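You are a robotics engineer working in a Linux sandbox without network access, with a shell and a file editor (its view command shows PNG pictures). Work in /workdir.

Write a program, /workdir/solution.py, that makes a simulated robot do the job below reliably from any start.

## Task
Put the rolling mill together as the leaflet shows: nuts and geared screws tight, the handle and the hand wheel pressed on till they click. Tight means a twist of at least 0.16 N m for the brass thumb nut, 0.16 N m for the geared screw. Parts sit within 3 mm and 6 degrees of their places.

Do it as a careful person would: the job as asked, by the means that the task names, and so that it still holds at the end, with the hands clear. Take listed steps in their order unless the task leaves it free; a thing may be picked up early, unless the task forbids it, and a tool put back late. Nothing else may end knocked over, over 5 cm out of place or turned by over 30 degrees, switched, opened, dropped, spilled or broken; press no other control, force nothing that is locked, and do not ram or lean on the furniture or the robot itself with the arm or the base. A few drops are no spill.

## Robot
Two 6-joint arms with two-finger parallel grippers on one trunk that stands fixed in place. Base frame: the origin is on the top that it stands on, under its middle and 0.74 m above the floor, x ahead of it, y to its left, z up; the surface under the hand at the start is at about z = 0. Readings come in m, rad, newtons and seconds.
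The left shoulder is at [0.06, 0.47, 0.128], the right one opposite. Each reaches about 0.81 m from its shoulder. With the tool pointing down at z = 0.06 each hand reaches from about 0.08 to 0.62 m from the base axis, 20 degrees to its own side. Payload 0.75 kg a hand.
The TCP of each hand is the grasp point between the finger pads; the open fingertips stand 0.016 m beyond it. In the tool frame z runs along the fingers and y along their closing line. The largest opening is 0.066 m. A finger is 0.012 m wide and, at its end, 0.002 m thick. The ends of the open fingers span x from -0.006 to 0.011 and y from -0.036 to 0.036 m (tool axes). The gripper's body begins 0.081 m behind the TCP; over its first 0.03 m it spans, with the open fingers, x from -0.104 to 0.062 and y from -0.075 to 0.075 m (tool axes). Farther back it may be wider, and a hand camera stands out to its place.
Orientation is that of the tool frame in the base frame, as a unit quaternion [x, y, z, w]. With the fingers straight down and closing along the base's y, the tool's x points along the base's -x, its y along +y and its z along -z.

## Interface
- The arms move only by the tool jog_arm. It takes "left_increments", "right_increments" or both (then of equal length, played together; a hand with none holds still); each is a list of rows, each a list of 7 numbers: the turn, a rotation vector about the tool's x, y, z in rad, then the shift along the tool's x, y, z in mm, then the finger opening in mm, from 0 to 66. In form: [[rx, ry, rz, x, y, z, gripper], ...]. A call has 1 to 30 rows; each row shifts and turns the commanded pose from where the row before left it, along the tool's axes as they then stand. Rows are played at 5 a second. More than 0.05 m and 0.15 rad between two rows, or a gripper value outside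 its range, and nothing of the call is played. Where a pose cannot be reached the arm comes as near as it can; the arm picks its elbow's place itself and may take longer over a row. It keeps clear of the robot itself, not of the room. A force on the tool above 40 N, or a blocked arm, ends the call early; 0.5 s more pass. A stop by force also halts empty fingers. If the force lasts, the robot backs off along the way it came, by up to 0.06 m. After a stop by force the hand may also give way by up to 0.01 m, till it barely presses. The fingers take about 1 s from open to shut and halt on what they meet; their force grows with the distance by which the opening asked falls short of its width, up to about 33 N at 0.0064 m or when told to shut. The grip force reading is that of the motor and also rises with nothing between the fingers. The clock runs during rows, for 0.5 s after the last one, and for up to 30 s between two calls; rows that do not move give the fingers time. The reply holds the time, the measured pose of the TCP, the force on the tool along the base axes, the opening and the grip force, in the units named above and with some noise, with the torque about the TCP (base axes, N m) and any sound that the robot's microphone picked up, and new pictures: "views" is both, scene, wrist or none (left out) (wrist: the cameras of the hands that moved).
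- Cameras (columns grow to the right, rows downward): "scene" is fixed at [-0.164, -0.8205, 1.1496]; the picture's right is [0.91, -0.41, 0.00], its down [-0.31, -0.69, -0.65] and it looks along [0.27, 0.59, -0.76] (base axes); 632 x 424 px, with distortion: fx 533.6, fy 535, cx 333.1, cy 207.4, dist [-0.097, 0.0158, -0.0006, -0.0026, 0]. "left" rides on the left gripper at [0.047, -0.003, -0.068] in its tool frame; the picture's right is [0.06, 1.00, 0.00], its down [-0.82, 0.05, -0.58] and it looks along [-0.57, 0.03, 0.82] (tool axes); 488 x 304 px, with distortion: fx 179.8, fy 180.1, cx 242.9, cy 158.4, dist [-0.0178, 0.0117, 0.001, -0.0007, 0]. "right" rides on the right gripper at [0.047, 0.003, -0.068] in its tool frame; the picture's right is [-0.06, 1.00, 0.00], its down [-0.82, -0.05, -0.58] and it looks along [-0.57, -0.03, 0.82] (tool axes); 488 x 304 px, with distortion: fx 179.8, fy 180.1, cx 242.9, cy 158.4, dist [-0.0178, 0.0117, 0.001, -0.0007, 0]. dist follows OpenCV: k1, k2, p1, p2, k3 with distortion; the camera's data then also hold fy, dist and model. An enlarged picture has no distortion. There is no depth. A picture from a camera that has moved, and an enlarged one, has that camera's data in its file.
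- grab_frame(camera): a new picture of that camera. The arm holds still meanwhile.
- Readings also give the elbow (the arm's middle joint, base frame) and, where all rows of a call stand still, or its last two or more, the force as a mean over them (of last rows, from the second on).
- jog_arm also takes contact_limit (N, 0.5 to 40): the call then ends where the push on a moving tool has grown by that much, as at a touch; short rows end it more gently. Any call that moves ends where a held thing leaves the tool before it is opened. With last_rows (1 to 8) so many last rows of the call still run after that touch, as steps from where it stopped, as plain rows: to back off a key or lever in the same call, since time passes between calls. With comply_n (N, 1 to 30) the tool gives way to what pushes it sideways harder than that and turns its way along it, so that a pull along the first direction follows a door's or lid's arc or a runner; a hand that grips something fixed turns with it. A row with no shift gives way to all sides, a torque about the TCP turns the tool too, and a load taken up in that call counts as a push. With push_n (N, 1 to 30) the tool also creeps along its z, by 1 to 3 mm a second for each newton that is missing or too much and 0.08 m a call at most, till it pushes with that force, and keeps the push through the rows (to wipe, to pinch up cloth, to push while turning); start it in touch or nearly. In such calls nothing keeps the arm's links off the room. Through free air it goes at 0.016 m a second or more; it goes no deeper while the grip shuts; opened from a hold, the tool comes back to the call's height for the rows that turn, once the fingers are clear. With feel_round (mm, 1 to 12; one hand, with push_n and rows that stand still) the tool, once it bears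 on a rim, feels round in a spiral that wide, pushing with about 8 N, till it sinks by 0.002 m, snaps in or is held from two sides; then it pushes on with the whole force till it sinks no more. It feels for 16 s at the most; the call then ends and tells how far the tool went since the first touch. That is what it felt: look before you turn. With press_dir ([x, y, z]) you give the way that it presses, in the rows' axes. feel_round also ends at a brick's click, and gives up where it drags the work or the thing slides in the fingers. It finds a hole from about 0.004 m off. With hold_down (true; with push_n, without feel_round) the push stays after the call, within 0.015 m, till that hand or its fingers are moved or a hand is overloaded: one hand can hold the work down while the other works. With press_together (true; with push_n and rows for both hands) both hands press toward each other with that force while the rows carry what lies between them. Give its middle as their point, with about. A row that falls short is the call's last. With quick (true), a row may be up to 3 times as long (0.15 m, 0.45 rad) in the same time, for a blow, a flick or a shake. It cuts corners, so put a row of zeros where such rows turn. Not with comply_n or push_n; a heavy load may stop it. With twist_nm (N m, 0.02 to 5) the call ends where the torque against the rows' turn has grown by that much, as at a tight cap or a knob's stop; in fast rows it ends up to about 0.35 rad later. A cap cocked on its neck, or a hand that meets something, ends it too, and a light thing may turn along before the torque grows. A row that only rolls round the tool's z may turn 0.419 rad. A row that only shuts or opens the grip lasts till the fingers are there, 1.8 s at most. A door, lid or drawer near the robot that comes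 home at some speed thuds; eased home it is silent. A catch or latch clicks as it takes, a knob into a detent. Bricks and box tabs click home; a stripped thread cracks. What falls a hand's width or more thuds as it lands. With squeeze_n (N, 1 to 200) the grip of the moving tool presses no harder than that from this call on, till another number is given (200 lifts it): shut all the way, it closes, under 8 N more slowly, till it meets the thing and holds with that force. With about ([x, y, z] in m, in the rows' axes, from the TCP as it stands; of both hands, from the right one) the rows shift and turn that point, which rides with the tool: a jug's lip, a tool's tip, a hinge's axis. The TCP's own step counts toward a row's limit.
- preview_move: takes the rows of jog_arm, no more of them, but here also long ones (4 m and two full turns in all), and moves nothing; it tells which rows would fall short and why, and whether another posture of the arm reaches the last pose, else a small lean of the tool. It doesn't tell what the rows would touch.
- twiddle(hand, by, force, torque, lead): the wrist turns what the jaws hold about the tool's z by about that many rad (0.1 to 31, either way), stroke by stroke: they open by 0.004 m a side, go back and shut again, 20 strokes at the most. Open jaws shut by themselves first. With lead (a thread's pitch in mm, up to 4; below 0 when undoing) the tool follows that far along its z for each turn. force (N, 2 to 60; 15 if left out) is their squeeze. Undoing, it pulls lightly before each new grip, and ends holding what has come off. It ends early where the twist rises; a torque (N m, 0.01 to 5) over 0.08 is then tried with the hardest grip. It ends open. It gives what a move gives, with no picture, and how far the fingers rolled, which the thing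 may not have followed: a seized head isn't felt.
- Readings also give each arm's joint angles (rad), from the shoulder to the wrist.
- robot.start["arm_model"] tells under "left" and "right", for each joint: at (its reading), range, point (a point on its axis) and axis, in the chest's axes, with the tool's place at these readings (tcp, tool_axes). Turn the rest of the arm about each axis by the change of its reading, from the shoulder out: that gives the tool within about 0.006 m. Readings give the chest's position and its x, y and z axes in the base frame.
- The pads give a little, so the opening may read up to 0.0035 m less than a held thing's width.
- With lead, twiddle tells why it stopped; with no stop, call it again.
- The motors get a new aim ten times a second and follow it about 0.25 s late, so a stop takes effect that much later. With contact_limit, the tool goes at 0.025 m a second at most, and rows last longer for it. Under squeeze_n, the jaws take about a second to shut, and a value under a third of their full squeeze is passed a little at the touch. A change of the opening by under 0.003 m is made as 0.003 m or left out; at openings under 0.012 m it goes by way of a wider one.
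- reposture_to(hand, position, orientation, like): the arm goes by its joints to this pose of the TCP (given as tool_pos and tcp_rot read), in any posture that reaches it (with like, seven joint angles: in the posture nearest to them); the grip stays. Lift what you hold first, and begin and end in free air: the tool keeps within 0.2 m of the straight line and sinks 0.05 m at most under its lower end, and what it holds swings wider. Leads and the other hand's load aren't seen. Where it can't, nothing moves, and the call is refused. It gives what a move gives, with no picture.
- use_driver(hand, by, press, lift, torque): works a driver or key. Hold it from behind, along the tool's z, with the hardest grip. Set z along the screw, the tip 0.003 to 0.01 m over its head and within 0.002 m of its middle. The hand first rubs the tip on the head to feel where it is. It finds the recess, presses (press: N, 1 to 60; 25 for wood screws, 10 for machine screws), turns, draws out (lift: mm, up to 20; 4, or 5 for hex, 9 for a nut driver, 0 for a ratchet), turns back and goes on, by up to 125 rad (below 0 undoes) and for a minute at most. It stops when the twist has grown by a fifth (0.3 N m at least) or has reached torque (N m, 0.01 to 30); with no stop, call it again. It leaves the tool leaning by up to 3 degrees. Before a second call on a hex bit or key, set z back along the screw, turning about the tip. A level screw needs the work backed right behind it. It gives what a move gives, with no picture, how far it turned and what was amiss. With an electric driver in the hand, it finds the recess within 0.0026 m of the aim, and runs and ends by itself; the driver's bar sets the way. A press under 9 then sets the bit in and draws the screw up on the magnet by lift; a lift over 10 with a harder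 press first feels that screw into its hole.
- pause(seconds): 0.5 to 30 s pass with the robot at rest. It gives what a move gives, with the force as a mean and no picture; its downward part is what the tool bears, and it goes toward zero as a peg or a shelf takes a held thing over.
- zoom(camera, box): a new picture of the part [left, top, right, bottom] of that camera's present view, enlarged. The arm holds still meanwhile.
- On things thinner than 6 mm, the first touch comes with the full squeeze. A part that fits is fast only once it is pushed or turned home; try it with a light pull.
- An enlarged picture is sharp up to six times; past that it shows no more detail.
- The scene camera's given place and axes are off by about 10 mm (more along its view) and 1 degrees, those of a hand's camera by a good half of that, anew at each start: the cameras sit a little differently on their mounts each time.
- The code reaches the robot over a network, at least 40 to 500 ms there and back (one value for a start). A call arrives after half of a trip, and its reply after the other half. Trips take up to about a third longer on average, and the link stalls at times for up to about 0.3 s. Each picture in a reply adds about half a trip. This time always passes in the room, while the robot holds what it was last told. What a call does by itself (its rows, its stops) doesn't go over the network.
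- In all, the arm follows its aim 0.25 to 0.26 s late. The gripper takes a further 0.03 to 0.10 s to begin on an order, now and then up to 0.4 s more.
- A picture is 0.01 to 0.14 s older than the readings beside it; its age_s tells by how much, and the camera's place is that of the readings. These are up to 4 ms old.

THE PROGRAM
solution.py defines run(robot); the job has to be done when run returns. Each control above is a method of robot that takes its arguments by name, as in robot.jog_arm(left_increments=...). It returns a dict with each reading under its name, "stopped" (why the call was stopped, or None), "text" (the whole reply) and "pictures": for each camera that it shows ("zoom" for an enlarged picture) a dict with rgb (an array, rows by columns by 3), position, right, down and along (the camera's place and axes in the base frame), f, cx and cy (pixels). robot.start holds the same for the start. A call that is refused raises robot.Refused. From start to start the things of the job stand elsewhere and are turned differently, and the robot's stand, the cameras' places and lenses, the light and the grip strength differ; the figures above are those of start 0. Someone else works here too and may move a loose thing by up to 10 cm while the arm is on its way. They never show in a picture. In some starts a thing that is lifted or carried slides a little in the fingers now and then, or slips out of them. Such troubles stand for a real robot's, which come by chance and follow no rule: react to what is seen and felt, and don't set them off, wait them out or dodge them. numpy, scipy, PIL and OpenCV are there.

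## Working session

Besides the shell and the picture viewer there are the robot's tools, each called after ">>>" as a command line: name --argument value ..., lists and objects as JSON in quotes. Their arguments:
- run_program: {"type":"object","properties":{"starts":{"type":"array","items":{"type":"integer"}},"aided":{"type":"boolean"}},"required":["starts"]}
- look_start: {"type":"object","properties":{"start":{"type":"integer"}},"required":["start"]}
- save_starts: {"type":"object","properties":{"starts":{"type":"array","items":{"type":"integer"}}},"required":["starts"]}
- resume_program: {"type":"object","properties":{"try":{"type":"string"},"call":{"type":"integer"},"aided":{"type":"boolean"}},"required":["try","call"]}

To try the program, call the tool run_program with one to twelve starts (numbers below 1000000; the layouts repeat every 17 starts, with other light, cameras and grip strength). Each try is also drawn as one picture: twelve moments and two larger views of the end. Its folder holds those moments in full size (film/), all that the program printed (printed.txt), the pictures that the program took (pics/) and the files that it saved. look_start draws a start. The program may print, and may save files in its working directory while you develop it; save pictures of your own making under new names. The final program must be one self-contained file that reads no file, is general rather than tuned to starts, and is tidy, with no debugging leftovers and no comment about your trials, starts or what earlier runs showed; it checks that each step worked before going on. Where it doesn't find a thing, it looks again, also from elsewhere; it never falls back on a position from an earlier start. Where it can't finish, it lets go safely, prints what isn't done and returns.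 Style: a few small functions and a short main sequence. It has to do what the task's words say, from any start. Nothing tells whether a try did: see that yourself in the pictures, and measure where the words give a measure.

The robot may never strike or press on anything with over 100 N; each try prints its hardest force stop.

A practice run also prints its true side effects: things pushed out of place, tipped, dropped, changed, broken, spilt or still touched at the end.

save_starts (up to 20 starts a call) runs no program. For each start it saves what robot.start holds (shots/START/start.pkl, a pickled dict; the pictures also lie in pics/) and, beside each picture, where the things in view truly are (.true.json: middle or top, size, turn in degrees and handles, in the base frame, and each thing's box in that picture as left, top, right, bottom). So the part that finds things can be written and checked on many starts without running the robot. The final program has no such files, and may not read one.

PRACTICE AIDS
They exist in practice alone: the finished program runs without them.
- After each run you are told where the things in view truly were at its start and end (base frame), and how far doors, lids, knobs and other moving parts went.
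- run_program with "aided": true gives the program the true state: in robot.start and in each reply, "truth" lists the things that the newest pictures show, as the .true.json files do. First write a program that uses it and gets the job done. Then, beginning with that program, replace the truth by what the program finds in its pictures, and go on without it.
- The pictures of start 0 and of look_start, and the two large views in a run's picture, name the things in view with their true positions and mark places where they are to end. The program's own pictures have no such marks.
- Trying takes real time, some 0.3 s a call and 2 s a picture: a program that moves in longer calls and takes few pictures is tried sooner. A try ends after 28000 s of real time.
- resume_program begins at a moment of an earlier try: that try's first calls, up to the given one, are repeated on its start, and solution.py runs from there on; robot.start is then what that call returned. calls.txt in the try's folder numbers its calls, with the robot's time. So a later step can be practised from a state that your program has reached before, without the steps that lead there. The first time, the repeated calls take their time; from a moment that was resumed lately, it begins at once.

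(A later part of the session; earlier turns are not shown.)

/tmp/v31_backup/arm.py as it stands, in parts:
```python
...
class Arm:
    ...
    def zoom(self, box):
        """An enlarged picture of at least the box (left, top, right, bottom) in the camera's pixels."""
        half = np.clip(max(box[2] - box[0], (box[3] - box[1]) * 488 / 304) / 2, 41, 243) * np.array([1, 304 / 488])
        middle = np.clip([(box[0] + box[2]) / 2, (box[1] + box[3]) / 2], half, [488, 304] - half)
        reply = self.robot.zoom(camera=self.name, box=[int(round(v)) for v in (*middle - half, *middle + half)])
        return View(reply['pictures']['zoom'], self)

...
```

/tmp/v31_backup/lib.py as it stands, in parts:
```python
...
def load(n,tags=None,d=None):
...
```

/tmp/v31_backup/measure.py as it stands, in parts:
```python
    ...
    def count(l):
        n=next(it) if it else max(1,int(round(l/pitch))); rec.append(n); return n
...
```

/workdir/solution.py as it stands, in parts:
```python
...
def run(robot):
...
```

View /workdir/pics/ends.png

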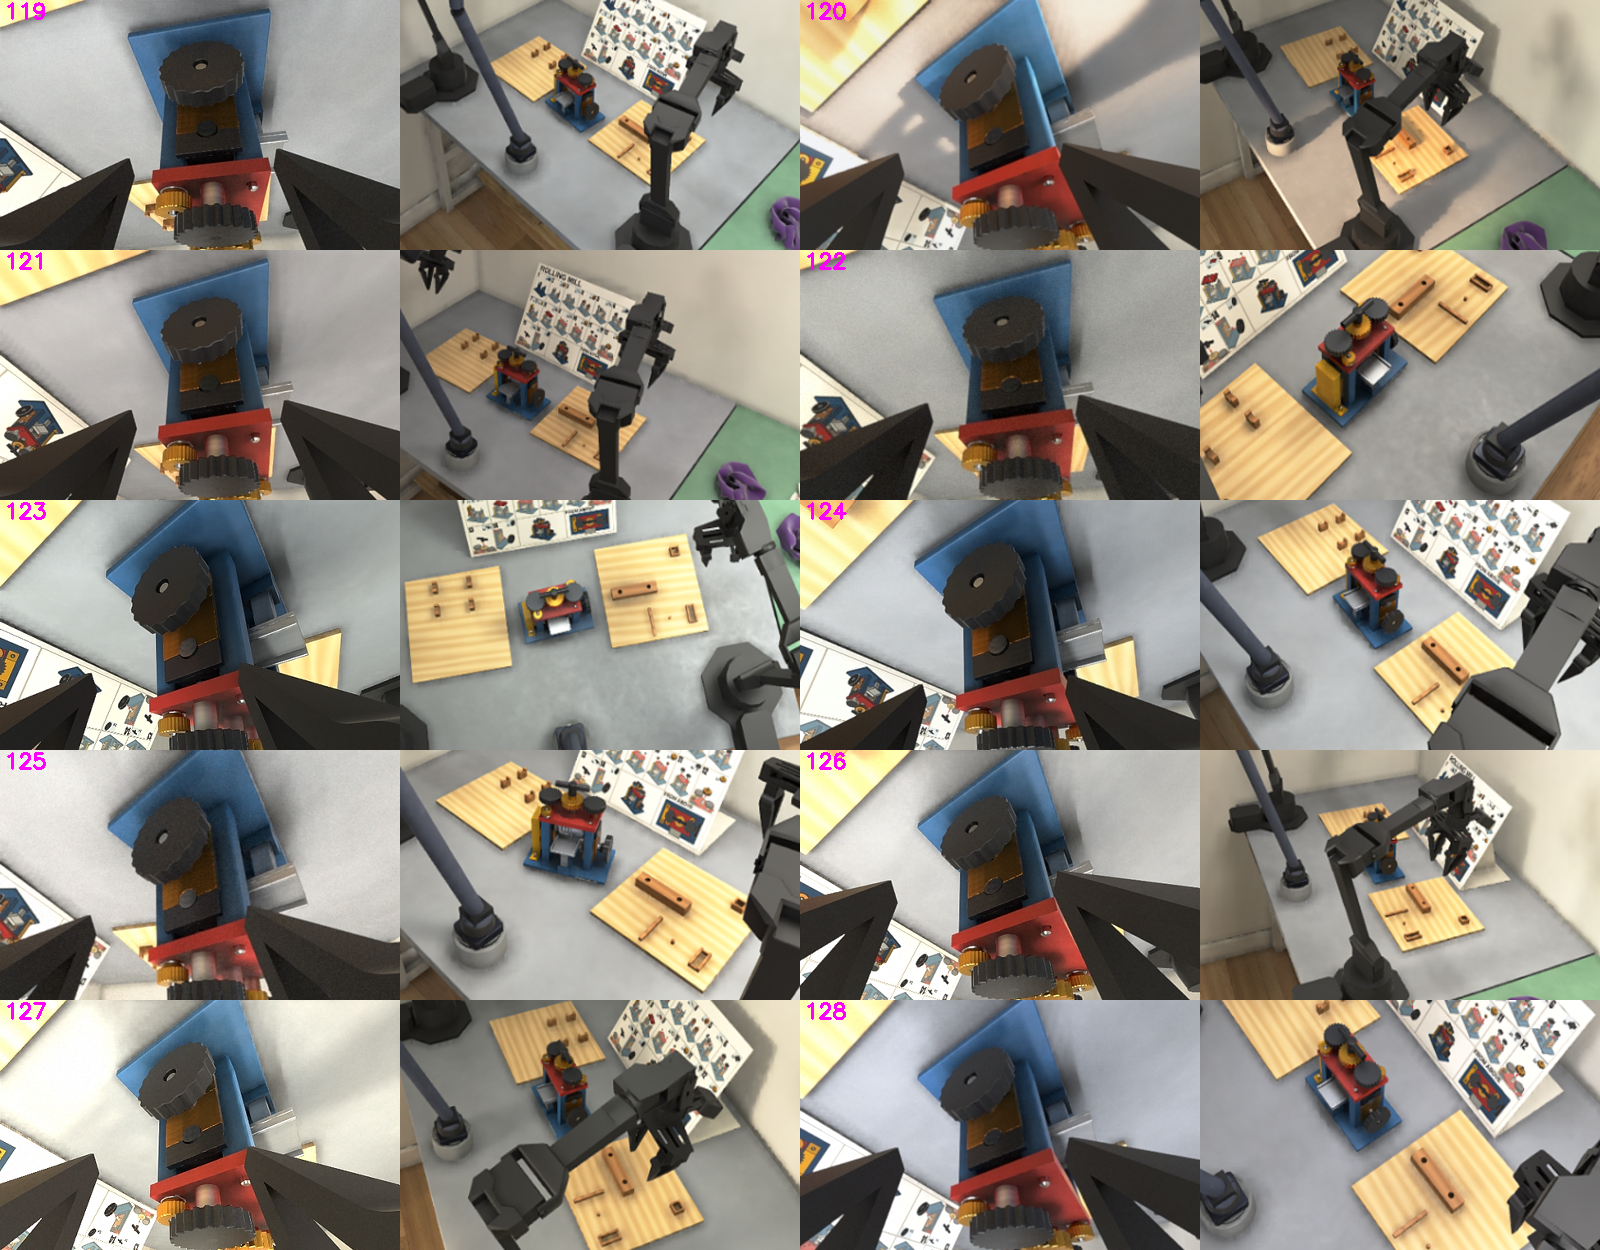

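```bash
cd /workdir/runs; cat > ../dev/t40.py <<'E'
import glob,json,sys
for d in sorted(glob.glob(f'/workdir/runs/{sys.argv[1]}_*')):
    P=sorted(glob.glob(d+'/pics/*zoom.json'),key=lambda f:int(f.split('/')[-1].split('_')[0]))
    J=[(int(f.split('/')[-1].split('_')[0]),json.load(open(f))) for f in P]
    F=[round(j.get('f',j.get('fx')),1) for _,j in J]
    wide=max(set(F),key=lambda f:F[10:45].count(f))
    idx=[k for k,f in enumerate(F) if f==wide]
    print(d[-3:],wide,len(J),[(k,J[k][0]) for k in idx if k>44])
E
python ../dev/t40.py 033; cat 033_start119/pics/977_zoom.json | head -c 600
```

```text
119 320.1 230 [(158, 473), (159, 475)]
120 320.1 216 []
121 320.1 224 [(153, 449), (154, 451)]
122 320.1 235 [(102, 304), (103, 306), (173, 588), (174, 590)]
123 320.1 228 [(50, 142), (51, 144)]
124 320.1 254 [(118, 356), (119, 358), (144, 441), (145, 443)]
125 320.1 229 [(45, 140), (46, 142)]
126 320.1 229 [(194, 895), (195, 897), (198, 908), (199, 910)]
127 320.1 220 []
128 320.1 221 []
{"position": [0.2553, -0.1165, 0.1991], "right": [-0.9864, 0.161, -0.0316], "down": [0.0542, 0.5018, 0.8632], "along": [0.1548, 0.8499, -0.5037], "f": 491.8, "cx": 258.3, "cy": 422.0, "age_s": 0.075}
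```

```bash
cd /workdir/runs; cat > ../dev/t41.py <<'E'
import cv2,glob,numpy as np,sys
rows=[]
for a in sys.argv[2:]:
    s,k=map(int,a.split(':'))
    P=sorted(glob.glob(f'/workdir/runs/{sys.argv[1]}_start{s}/pics/*zoom.png'),key=lambda f:int(f.split('/')[-1].split('_')[0]))
    ims=[]
    for f in P[k-4:k+3]:
        im=cv2.resize(cv2.imread(f),(280,176),interpolation=cv2.INTER_AREA); cv2.putText(im,f"{s} {f.split('/')[-1][:-9]}",(3,14),0,.5,(255,0,255),1); ims.append(im)
    rows.append(np.hstack(ims))
cv2.imwrite('/workdir/pics/m.png',np.vstack(rows))
E
python ../dev/t41.py 033 119:158 121:153 122:102 122:173 123:50 124:118 124:144 125:45 126:194 126:198
```

```text
(no output)
```

View /workdir/pics/m.png

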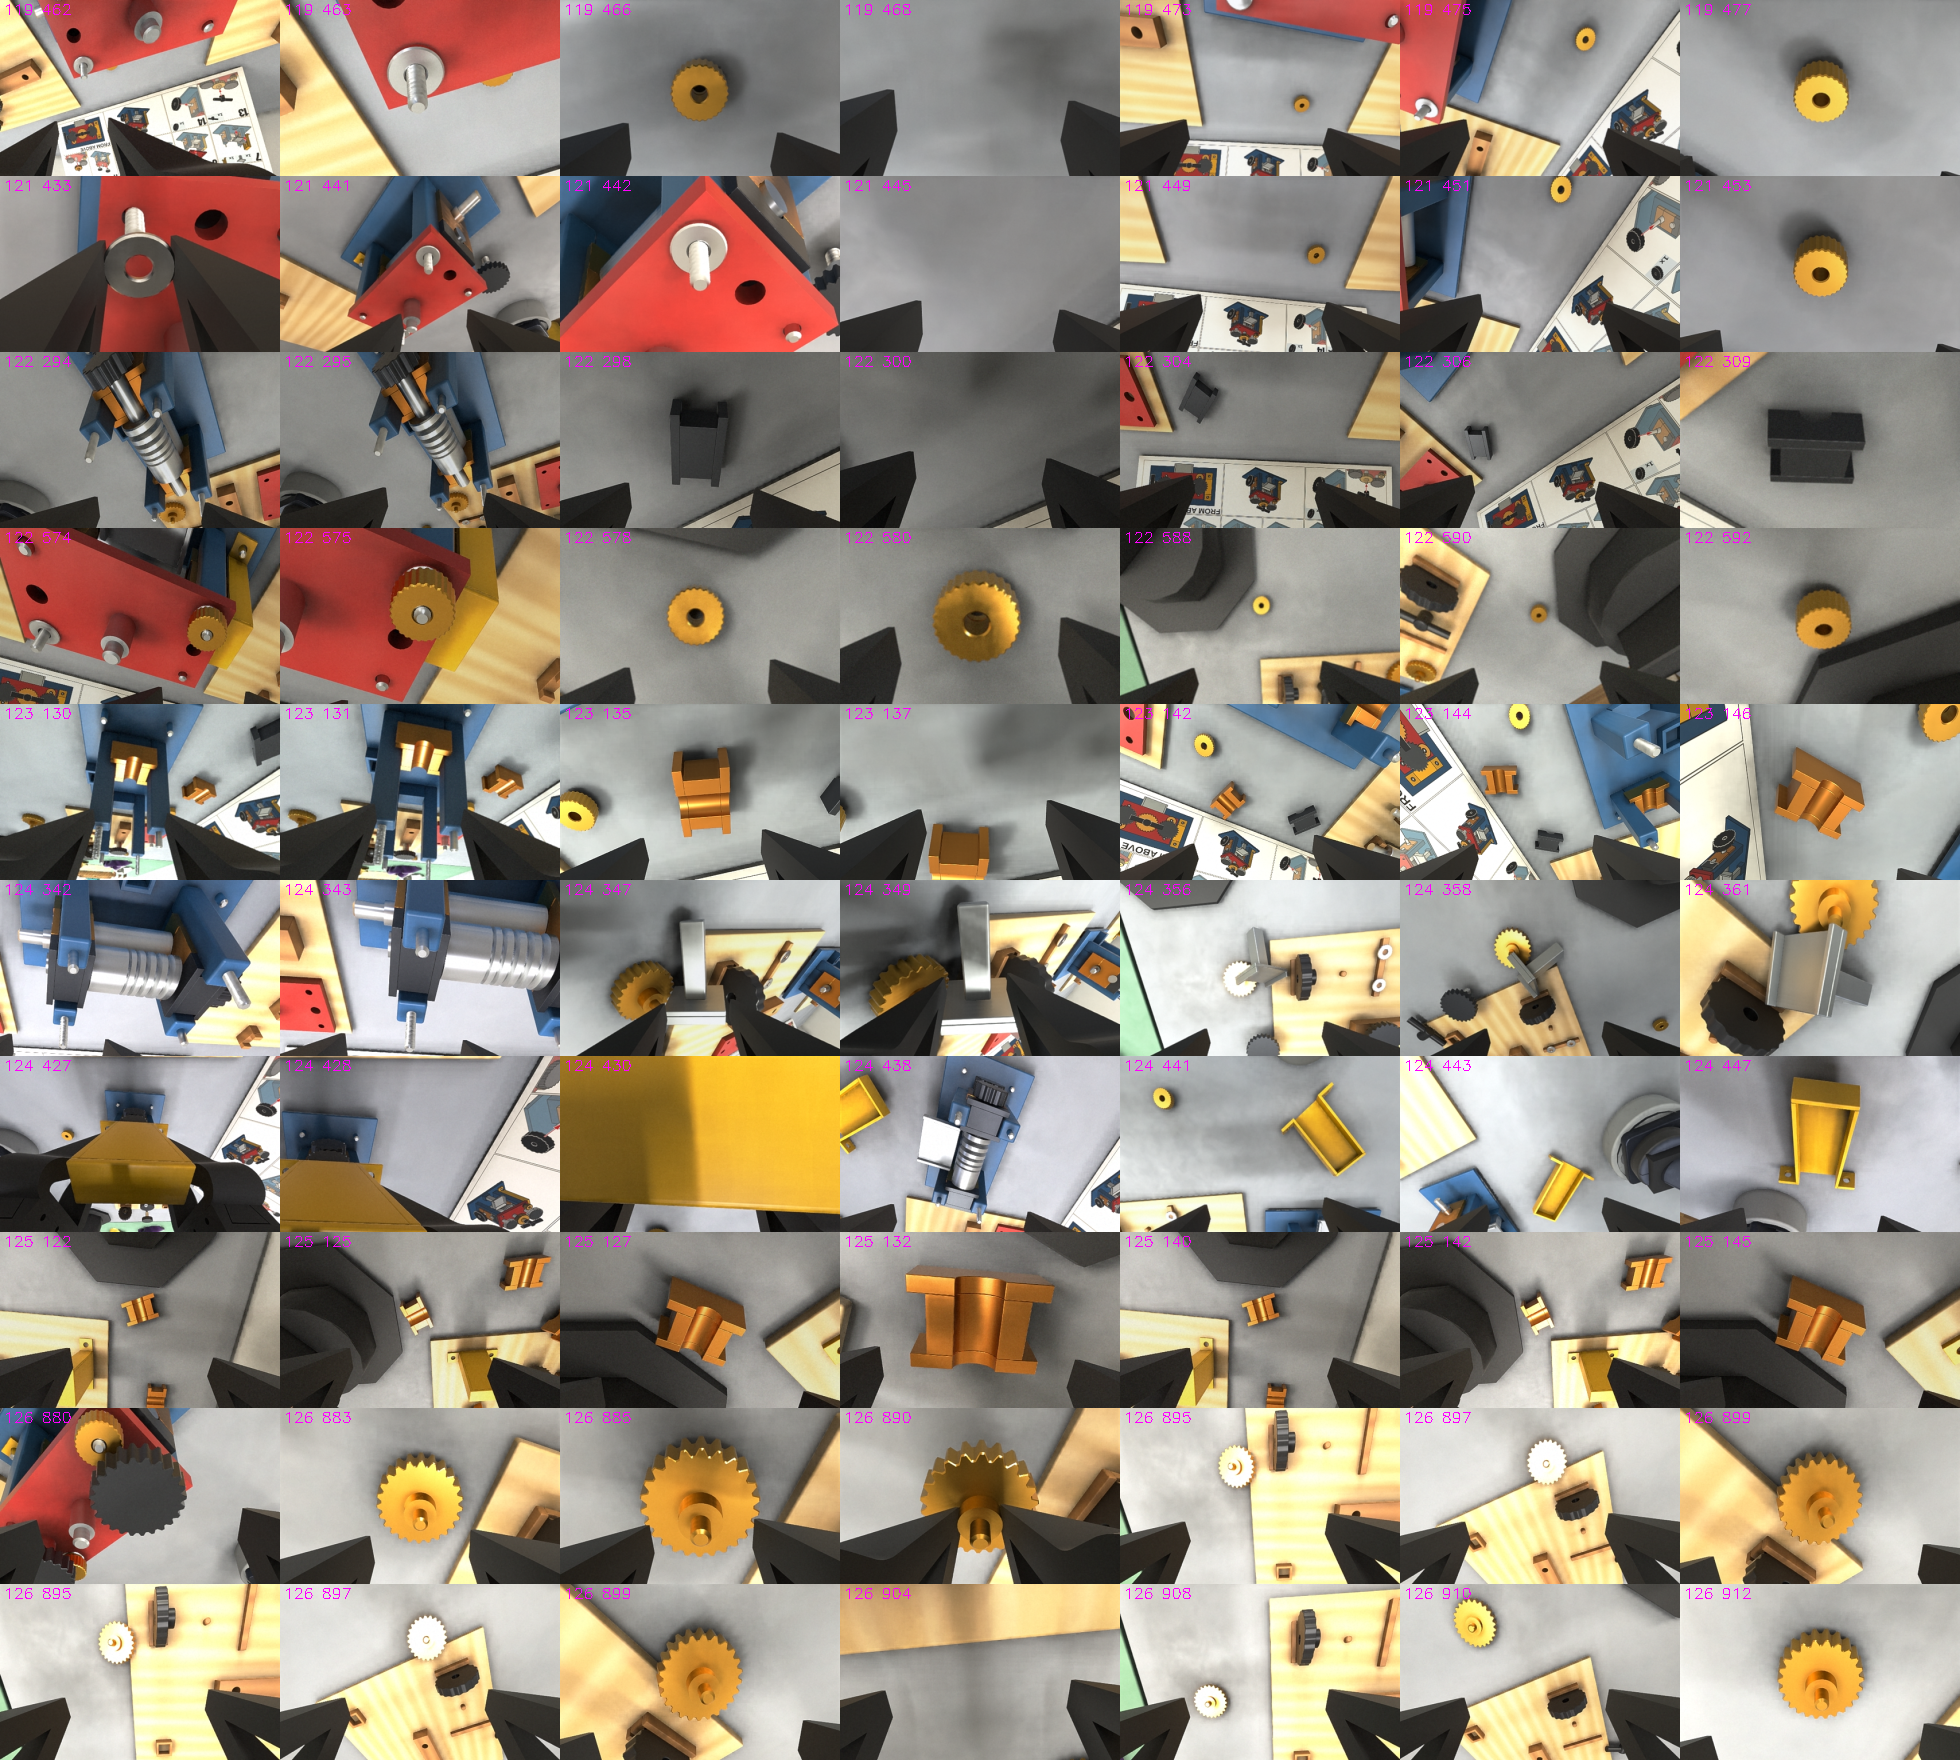

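>>> run_program --starts '[129,130,131,132,133,134,135]'

```text
start 129: the program ran to its end; ended at 1654 s after 957 calls; force stops 0; side effects: none; picture: runs/034_start129/film.png
truly, at the start (base frame, m): mill frame middle [0.327, 0.057, 0.073], turned -89.0 degrees; short bronze bearing middle [0.433, 0.178, 0.02], turned 152.0 degrees; tall bronze bearing middle [0.141, 0.198, 0.018], turned -101.0 degrees; black pressure block middle [0.213, 0.208, 0.018], turned -65.0 degrees; tall bronze bearing middle [0.313, 0.263, 0.027], turned 153.0 degrees; black pressure block middle [0.341, 0.518, 0.009], turned 123.0 degrees; plain roller middle [0.383, 0.303, 0.032], turned 180.0 degrees; grooved roller middle [0.445, 0.316, 0.032], turned -180.0 degrees; gear guard middle [0.276, 0.413, 0.058], turned -90.0 degrees; feed table middle [0.517, -0.399, 0.033], turned 129.0 degrees; red bridge middle [0.429, -0.175, 0.03], turned -90.0 degrees; mill washer middle [0.278, -0.215, 0.018], turned -90.0 degrees; mill washer middle [0.236, -0.215, 0.018], turned -90.0 degrees; brass gear middle [0.342, -0.453, 0.015], turned -109.0 degrees; brass thumb nut middle [0.415, -0.043, 0.007], turned 127.0 degrees; geared screw middle [0.519, -0.239, 0.026], turned -6.0 degrees
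truly, at the end (base frame, m): mill frame middle [0.327, 0.057, 0.073], turned -89.0 degrees; short bronze bearing middle [0.326, 0.106, 0.045], turned 91.0 degrees; tall bronze bearing middle [0.329, 0.009, 0.074], turned -89.0 degrees; black pressure block middle [0.326, 0.105, 0.1], turned -89.0 degrees; tall bronze bearing middle [0.326, 0.106, 0.074], turned -89.0 degrees; black pressure block middle [0.328, 0.009, 0.1], turned 91.0 degrees; plain roller middle [0.327, 0.052, 0.057], turned -179.0 degrees; grooved roller middle [0.327, 0.064, 0.09], turned -179.0 degrees; gear guard middle [0.325, 0.131, 0.063], turned -88.0 degrees; feed table middle [0.285, 0.056, 0.047], turned 92.0 degrees; red bridge middle [0.327, 0.057, 0.139], turned -88.0 degrees; brass gear middle [0.327, 0.057, 0.165], turned 166.0 degrees; brass thumb nut middle [0.355, 0.01, 0.137], turned 103.0 degrees; geared screw middle [0.329, 0.009, 0.136], turned 42.0 degrees; brass thumb nut middle [0.3, 0.105, 0.137], turned -3.0 degrees; geared screw middle [0.326, 0.105, 0.136], turned 105.0 degrees
The rolling mill is put together.

start 130: the program ran to its end; ended at 1691 s after 903 calls; force stops 0; side effects: none; picture: runs/034_start130/film.png
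truly, at the start (base frame, m): mill frame middle [0.293, 0.056, 0.073], turned -91.0 degrees; short bronze bearing middle [0.301, 0.272, 0.02], turned 96.0 degrees; tall bronze bearing middle [0.184, 0.398, 0.023], turned 67.0 degrees; black pressure block middle [0.248, 0.347, 0.018], turned -178.0 degrees; short bronze bearing middle [0.191, 0.205, 0.016], turned -146.0 degrees; tall bronze bearing middle [0.588, 0.294, 0.018], turned 100.0 degrees; black pressure block middle [0.397, 0.479, 0.014], turned 37.0 degrees; plain roller middle [0.378, 0.316, 0.032], turned -178.0 degrees; grooved roller middle [0.439, 0.331, 0.032], turned -178.0 degrees; gear guard middle [0.268, 0.423, 0.058], turned -88.0 degrees; feed table middle [0.457, -0.245, 0.042], turned 18.0 degrees; red bridge middle [0.435, 0.043, 0.021], turned -120.0 degrees; mill washer middle [0.278, -0.215, 0.018], turned -90.0 degrees; mill washer middle [0.236, -0.215, 0.018], turned -90.0 degrees; brass gear middle [0.369, -0.296, 0.024], turned -73.0 degrees; brass thumb nut middle [0.172, 0.017, 0.007], turned 130.0 degrees
truly, at the end (base frame, m): mill frame middle [0.294, 0.056, 0.073], turned -91.0 degrees; short bronze bearing middle [0.292, 0.008, 0.045], turned 89.0 degrees; tall bronze bearing middle [0.294, 0.105, 0.074], turned 89.0 degrees; black pressure block middle [0.294, 0.105, 0.1], turned -91.0 degrees; tall bronze bearing middle [0.292, 0.008, 0.074], turned 88.0 degrees; black pressure block middle [0.292, 0.008, 0.1], turned 89.0 degrees; plain roller middle [0.293, 0.051, 0.057], turned 178.0 degrees; grooved roller middle [0.294, 0.064, 0.09], turned 179.0 degrees; gear guard middle [0.295, 0.13, 0.063], turned -91.0 degrees; feed table middle [0.252, 0.057, 0.047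], turned 89.0 degrees; red bridge middle [0.294, 0.056, 0.139], turned -91.0 degrees; mill washer middle [0.269, 0.104, 0.129], turned -51.0 degrees; brass gear middle [0.294, 0.056, 0.165], turned -37.0 degrees; brass thumb nut middle [0.269, 0.105, 0.137], turned 143.0 degrees; geared screw middle [0.295, 0.104, 0.136], turned -3.0 degrees; brass thumb nut middle [0.319, 0.008, 0.137], turned -12.0 degrees
The rolling mill is put together.

start 131: the program ran to its end; ended at 1912 s after 934 calls; force stops 0; side effects: none; picture: runs/034_start131/film.png
truly, at the start (base frame, m): mill frame middle [0.299, 0.044, 0.073], turned -88.0 degrees; short bronze bearing middle [0.16, 0.033, 0.011], turned -144.0 degrees; tall bronze bearing middle [0.468, 0.159, 0.023], turned 1.0 degrees; black pressure block middle [0.296, 0.231, 0.018], turned -112.0 degrees; short bronze bearing middle [0.243, 0.504, 0.011], turned -21.0 degrees; tall bronze bearing middle [0.13, 0.297, 0.018], turned -23.0 degrees; black pressure block middle [0.105, 0.164, 0.009], turned -118.0 degrees; plain roller middle [0.388, 0.305, 0.032], turned 180.0 degrees; grooved roller middle [0.45, 0.318, 0.032], turned 180.0 degrees; gear guard middle [0.281, 0.414, 0.058], turned -90.0 degrees; feed table middle [0.414, -0.161, 0.042], turned -1.0 degrees; red bridge middle [0.57, -0.269, 0.021], turned -136.0 degrees; mill washer middle [0.278, -0.215, 0.018], turned -90.0 degrees; mill washer middle [0.236, -0.215, 0.018], turned -90.0 degrees; brass gear middle [0.092, -0.124, 0.015], turned 154.0 degrees; brass thumb nut middle [0.396, -0.286, 0.016], turned 26.0 degrees
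truly, at the end (base frame, m): mill frame middle [0.299, 0.045, 0.073], turned -88.0 degrees; tall bronze bearing middle [0.296, 0.093, 0.074], turned 92.0 degrees; black pressure block middle [0.297, 0.093, 0.1], turned -87.0 degrees; short bronze bearing middle [0.301, -0.004, 0.045], turned -88.0 degrees; tall bronze bearing middle [0.3, -0.004, 0.074], turned -87.0 degrees; black pressure block middle [0.3, -0.004, 0.1], turned -88.0 degrees; plain roller middle [0.298, 0.039, 0.057], turned -178.0 degrees; grooved roller middle [0.298, 0.052, 0.09], turned -177.0 degrees; gear guard middle [0.295, 0.119, 0.063], turned -87.0 degrees; feed table middle [0.256, 0.042, 0.047], turned 93.0 degrees; red bridge middle [0.298, 0.045, 0.139], turned -87.0 degrees; brass gear middle [0.298, 0.045, 0.165], turned -179.0 degrees; geared screw middle [0.296, 0.093, 0.136], turned -86.0 degrees; geared screw middle [0.301, -0.003, 0.136], turned 102.0 degrees; black tee handle middle [0.298, 0.045, 0.183], turned 93.0 degrees; hand wheel middle [0.301, -0.035, 0.057], turned 2.0 degrees
The rolling mill is put together.

start 132: the program ran to its end; ended at 1925 s after 909 calls; force stops 0; side effects: none; picture: runs/034_start132/film.png
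truly, at the start (base frame, m): mill frame middle [0.307, 0.036, 0.073], turned -96.0 degrees; short bronze bearing middle [0.461, -0.035, 0.011], turned 162.0 degrees; tall bronze bearing middle [0.303, 0.241, 0.027], turned -21.0 degrees; black pressure block middle [0.454, 0.059, 0.009], turned 124.0 degrees; short bronze bearing middle [0.368, 0.543, 0.011], turned 111.0 degrees; tall bronze bearing middle [0.385, 0.45, 0.027], turned 16.0 degrees; black pressure block middle [0.195, 0.091, 0.009], turned 147.0 degrees; plain roller middle [0.389, 0.313, 0.032], turned 178.0 degrees; grooved roller middle [0.451, 0.324, 0.032], turned 178.0 degrees; gear guard middle [0.286, 0.426, 0.058], turned -92.0 degrees; feed table middle [0.543, -0.322, 0.033], turned 132.0 degrees; red bridge middle [0.458, -0.199, 0.03], turned 86.0 degrees; mill washer middle [0.278, -0.215, 0.018], turned -90.0 degrees; mill washer middle [0.236, -0.215, 0.018], turned -90.0 degrees; brass gear middle [0.26, -0.396, 0.015], turned 15.0 degrees; brass thumb nut middle [0.113, 0.08, 0.007], turned -104.0 degrees
truly, at the end (base frame, m): mill frame middle [0.308, 0.036, 0.073], turned -96.0 degrees; short bronze bearing middle [0.312, 0.085, 0.045], turned 84.0 degrees; tall bronze bearing middle [0.312, 0.085, 0.074], turned 84.0 degrees; black pressure block middle [0.302, -0.012, 0.1], turned 84.0 degrees; short bronze bearing middle [0.302, -0.011, 0.045], turned 84.0 degrees; tall bronze bearing middle [0.302, -0.012, 0.074], turned 84.0 degrees; plain roller middle [0.307, 0.031, 0.057], turned -8.0 degrees; grooved roller middle [0.308, 0.044, 0.09], turned 174.0 degrees; gear guard middle [0.315, 0.11, 0.063], turned -95.0 degrees; feed table middle [0.265, 0.04, 0.047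], turned -96.0 degrees; red bridge middle [0.308, 0.036, 0.139], turned 84.0 degrees; mill washer middle [0.287, 0.087, 0.129], turned -41.0 degrees; brass gear middle [0.308, 0.037, 0.165], turned 58.0 degrees; brass thumb nut middle [0.286, 0.087, 0.137], turned -83.0 degrees; geared screw middle [0.303, -0.011, 0.136], turned -103.0 degrees; brass thumb nut middle [0.329, -0.014, 0.137], turned -57.0 degrees
The rolling mill is put together.

start 133: the program ran to its end; ended at 1720 s after 950 calls; force stops 0; side effects: none; picture: runs/034_start133/film.png
truly, at the start (base frame, m): mill frame middle [0.304, 0.04, 0.073], turned -90.0 degrees; short bronze bearing middle [0.097, 0.267, 0.011], turned 103.0 degrees; tall bronze bearing middle [0.438, 0.424, 0.027], turned 66.0 degrees; black pressure block middle [0.472, 0.19, 0.018], turned 11.0 degrees; short bronze bearing middle [0.416, 0.053, 0.011], turned 75.0 degrees; tall bronze bearing middle [0.154, 0.192, 0.018], turned 127.0 degrees; black pressure block middle [0.191, 0.112, 0.009], turned -60.0 degrees; plain roller middle [0.399, 0.303, 0.032], turned 178.0 degrees; grooved roller middle [0.461, 0.314, 0.032], turned 178.0 degrees; gear guard middle [0.296, 0.416, 0.058], turned -92.0 degrees; feed table middle [0.566, -0.25, 0.033], turned -95.0 degrees; red bridge middle [0.429, -0.175, 0.03], turned -90.0 degrees; mill washer middle [0.278, -0.215, 0.018], turned -90.0 degrees; mill washer middle [0.236, -0.215, 0.018], turned -90.0 degrees; brass gear middle [0.141, -0.201, 0.015], turned 96.0 degrees; brass thumb nut middle [0.181, 0.006, 0.007], turned 53.0 degrees
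truly, at the end (base frame, m): mill frame middle [0.304, 0.04, 0.073], turned -90.0 degrees; short bronze bearing middle [0.304, -0.008, 0.045], turned -90.0 degrees; tall bronze bearing middle [0.304, -0.008, 0.074], turned 90.0 degrees; black pressure block middle [0.304, -0.008, 0.1], turned 89.0 degrees; short bronze bearing middle [0.304, 0.089, 0.045], turned -90.0 degrees; black pressure block middle [0.304, 0.088, 0.1], turned 90.0 degrees; plain roller middle [0.304, 0.035, 0.057], turned 180.0 degrees; grooved roller middle [0.304, 0.046, 0.09], turned -180.0 degrees; gear guard middle [0.304, 0.114, 0.063], turned -90.0 degrees; feed table middle [0.262, 0.04, 0.047], turned -90.0 degrees; red bridge middle [0.304, 0.04, 0.139], turned -90.0 degrees; brass gear middle [0.304, 0.04, 0.165], turned 85.0 degrees; brass thumb nut middle [0.278, 0.088, 0.137], turned 69.0 degrees; geared screw middle [0.303, -0.008, 0.136], turned -7.0 degrees; brass thumb nut middle [0.33, -0.008, 0.137], turned -119.0 degrees; geared screw middle [0.304, 0.088, 0.136], turned 126.0 degrees
The rolling mill is put together.

start 134: the program ran to its end; ended at 1885 s after 950 calls; force stops 0; side effects: none; picture: runs/034_start134/film.png
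truly, at the start (base frame, m): mill frame middle [0.278, 0.029, 0.073], turned -94.0 degrees; short bronze bearing middle [0.207, 0.517, 0.011], turned -73.0 degrees; tall bronze bearing middle [0.397, 0.174, 0.023], turned -5.0 degrees; black pressure block middle [0.324, 0.276, 0.018], turned -42.0 degrees; short bronze bearing middle [0.141, -0.049, 0.011], turned -157.0 degrees; tall bronze bearing middle [0.455, 0.081, 0.018], turned 32.0 degrees; black pressure block middle [0.13, 0.211, 0.009], turned -134.0 degrees; plain roller middle [0.383, 0.304, 0.032], turned -180.0 degrees; grooved roller middle [0.445, 0.317, 0.032], turned -180.0 degrees; gear guard middle [0.276, 0.413, 0.058], turned -90.0 degrees; feed table middle [0.047, -0.176, 0.033], turned 32.0 degrees; red bridge middle [0.446, -0.171, 0.03], turned -90.0 degrees; mill washer middle [0.295, -0.21, 0.018], turned -90.0 degrees; mill washer middle [0.253, -0.21, 0.018], turned -90.0 degrees; brass gear middle [0.424, -0.404, 0.015], turned 90.0 degrees; brass thumb nut middle [0.123, -0.119, 0.007], turned -32.0 degrees
truly, at the end (base frame, m): mill frame middle [0.278, 0.029, 0.073], turned -94.0 degrees; short bronze bearing middle [0.274, -0.02, 0.045], turned 86.0 degrees; tall bronze bearing middle [0.282, 0.077, 0.074], turned 86.0 degrees; black pressure block middle [0.282, 0.077, 0.1], turned -94.0 degrees; tall bronze bearing middle [0.275, -0.02, 0.074], turned 85.0 degrees; black pressure block middle [0.275, -0.019, 0.1], turned -95.0 degrees; plain roller middle [0.278, 0.024, 0.057], turned 175.0 degrees; grooved roller middle [0.279, 0.037, 0.09], turned 176.0 degrees; gear guard middle [0.284, 0.103, 0.063], turned -95.0 degrees; feed table middle [0.236, 0.032, 0.047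], turned 86.0 degrees; red bridge middle [0.278, 0.028, 0.139], turned -95.0 degrees; mill washer middle [0.301, -0.022, 0.129], turned -41.0 degrees; brass gear middle [0.278, 0.029, 0.165], turned 142.0 degrees; geared screw middle [0.282, 0.076, 0.136], turned 5.0 degrees; brass thumb nut middle [0.256, 0.079, 0.137], turned -152.0 degrees; geared screw middle [0.274, -0.02, 0.136], turned 122.0 degrees
The rolling mill is put together.

start 135: the program ran to its end; ended at 1882 s after 885 calls; force stops 0; side effects: none; picture: runs/034_start135/film.png
truly, at the start (base frame, m): mill frame middle [0.309, 0.018, 0.073], turned -91.0 degrees; short bronze bearing middle [0.156, 0.049, 0.011], turned -126.0 degrees; tall bronze bearing middle [0.325, 0.507, 0.018], turned -13.0 degrees; black pressure block middle [0.245, 0.489, 0.009], turned -52.0 degrees; short bronze bearing middle [0.26, 0.222, 0.02], turned 33.0 degrees; tall bronze bearing middle [0.427, 0.412, 0.027], turned -172.0 degrees; black pressure block middle [0.042, 0.277, 0.009], turned -111.0 degrees; plain roller middle [0.4, 0.282, 0.032], turned -178.0 degrees; grooved roller middle [0.462, 0.297, 0.032], turned -178.0 degrees; gear guard middle [0.29, 0.388, 0.058], turned -88.0 degrees; feed table middle [0.115, -0.096, 0.033], turned 91.0 degrees; red bridge middle [0.429, -0.175, 0.03], turned -90.0 degrees; mill washer middle [0.278, -0.215, 0.018], turned -90.0 degrees; brass gear middle [0.362, -0.374, 0.022], turned -145.0 degrees; brass thumb nut middle [0.184, -0.004, 0.007], turned -170.0 degrees; geared screw middle [0.437, -0.014, 0.026], turned 116.0 degrees
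truly, at the end (base frame, m): mill frame middle [0.309, 0.018, 0.073], turned -91.0 degrees; tall bronze bearing middle [0.309, -0.03, 0.074], turned -91.0 degrees; black pressure block middle [0.309, -0.03, 0.1], turned -91.0 degrees; short bronze bearing middle [0.309, -0.03, 0.045], turned 89.0 degrees; tall bronze bearing middle [0.31, 0.066, 0.074], turned -91.0 degrees; plain roller middle [0.309, 0.013, 0.057], turned 179.0 degrees; grooved roller middle [0.31, 0.025, 0.09], turned 179.0 degrees; gear guard middle [0.31, 0.092, 0.063], turned -91.0 degrees; feed table middle [0.267, 0.018, 0.047], turned -91.0 degrees; red bridge middle [0.309, 0.018, 0.139], turned -91.0 degrees; mill washer middle [0.284, 0.067, 0.129], turned -45.0 degrees; brass gear middle [0.309, 0.018, 0.165], turned -8.0 degrees; geared screw middle [0.31, 0.066, 0.136], turned 98.0 degrees; brass thumb nut middle [0.284, 0.066, 0.137], turned -4.0 degrees; geared screw middle [0.308, -0.03, 0.136], turned 121.0 degrees; black tee handle middle [0.309, 0.018, 0.183], turned 89.0 degrees
The rolling mill is put together.
```

```bash
cd /workdir/runs; cmp 034_start135/solution.py ../solution.py && echo same; python ../dev/t40.py 034 | tee /tmp/s.txt; python - <<'E'
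import cv2,glob,numpy as np,re,subprocess
rows=[]
for d in sorted(glob.glob('034_*')):
    P=sorted(glob.glob(d+'/pics/*.png'),key=lambda f:int(f.split('/')[-1].split('_')[0]))
    end=cv2.imread(sorted(glob.glob(d+'/film/*.png'))[-1]); h,w=end.shape[:2]
    crop=end[int(.27*h):int(.8*h),int(.3*w):int(.87*w)]
    ims=[cv2.resize(x,(400,250),interpolation=cv2.INTER_CUBIC) for x in (cv2.imread(P[-2]),crop)]
    r=np.hstack(ims); cv2.putText(r,d[-3:],(4,18),0,.7,(255,0,255),2); rows.append(r)
rows.append(rows[0]*0)
cv2.imwrite('/workdir/pics/ends.png',np.vstack([np.hstack(rows[i:i+2]) for i in range(0,8,2)]))
args=[]
for l in open('/tmp/s.txt'):
    ks=[int(k) for k in re.findall(r'\((\d+),',l)]
    args+=[f'{l[:3]}:{k}' for k in ks if k-1 not in ks]
print(args); subprocess.run(['python','../dev/t41.py','034',*args])
E
```

```text
same
129 320.1 225 []
130 320.1 226 [(108, 313), (109, 315)]
131 320.1 233 [(76, 226), (77, 229), (183, 692), (184, 694)]
132 320.1 224 []
133 320.1 230 [(69, 201), (70, 203), (127, 375), (128, 377), (191, 802), (192, 804)]
134 320.1 235 [(51, 154), (52, 156), (55, 175), (58, 190), (61, 206), (214, 935), (215, 937)]
135 320.1 223 [(214, 909), (215, 912)]
['130:108', '131:76', '131:183', '133:69', '133:127', '133:191', '134:51', '134:55', '134:58', '134:61', '134:214', '135:214']
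```

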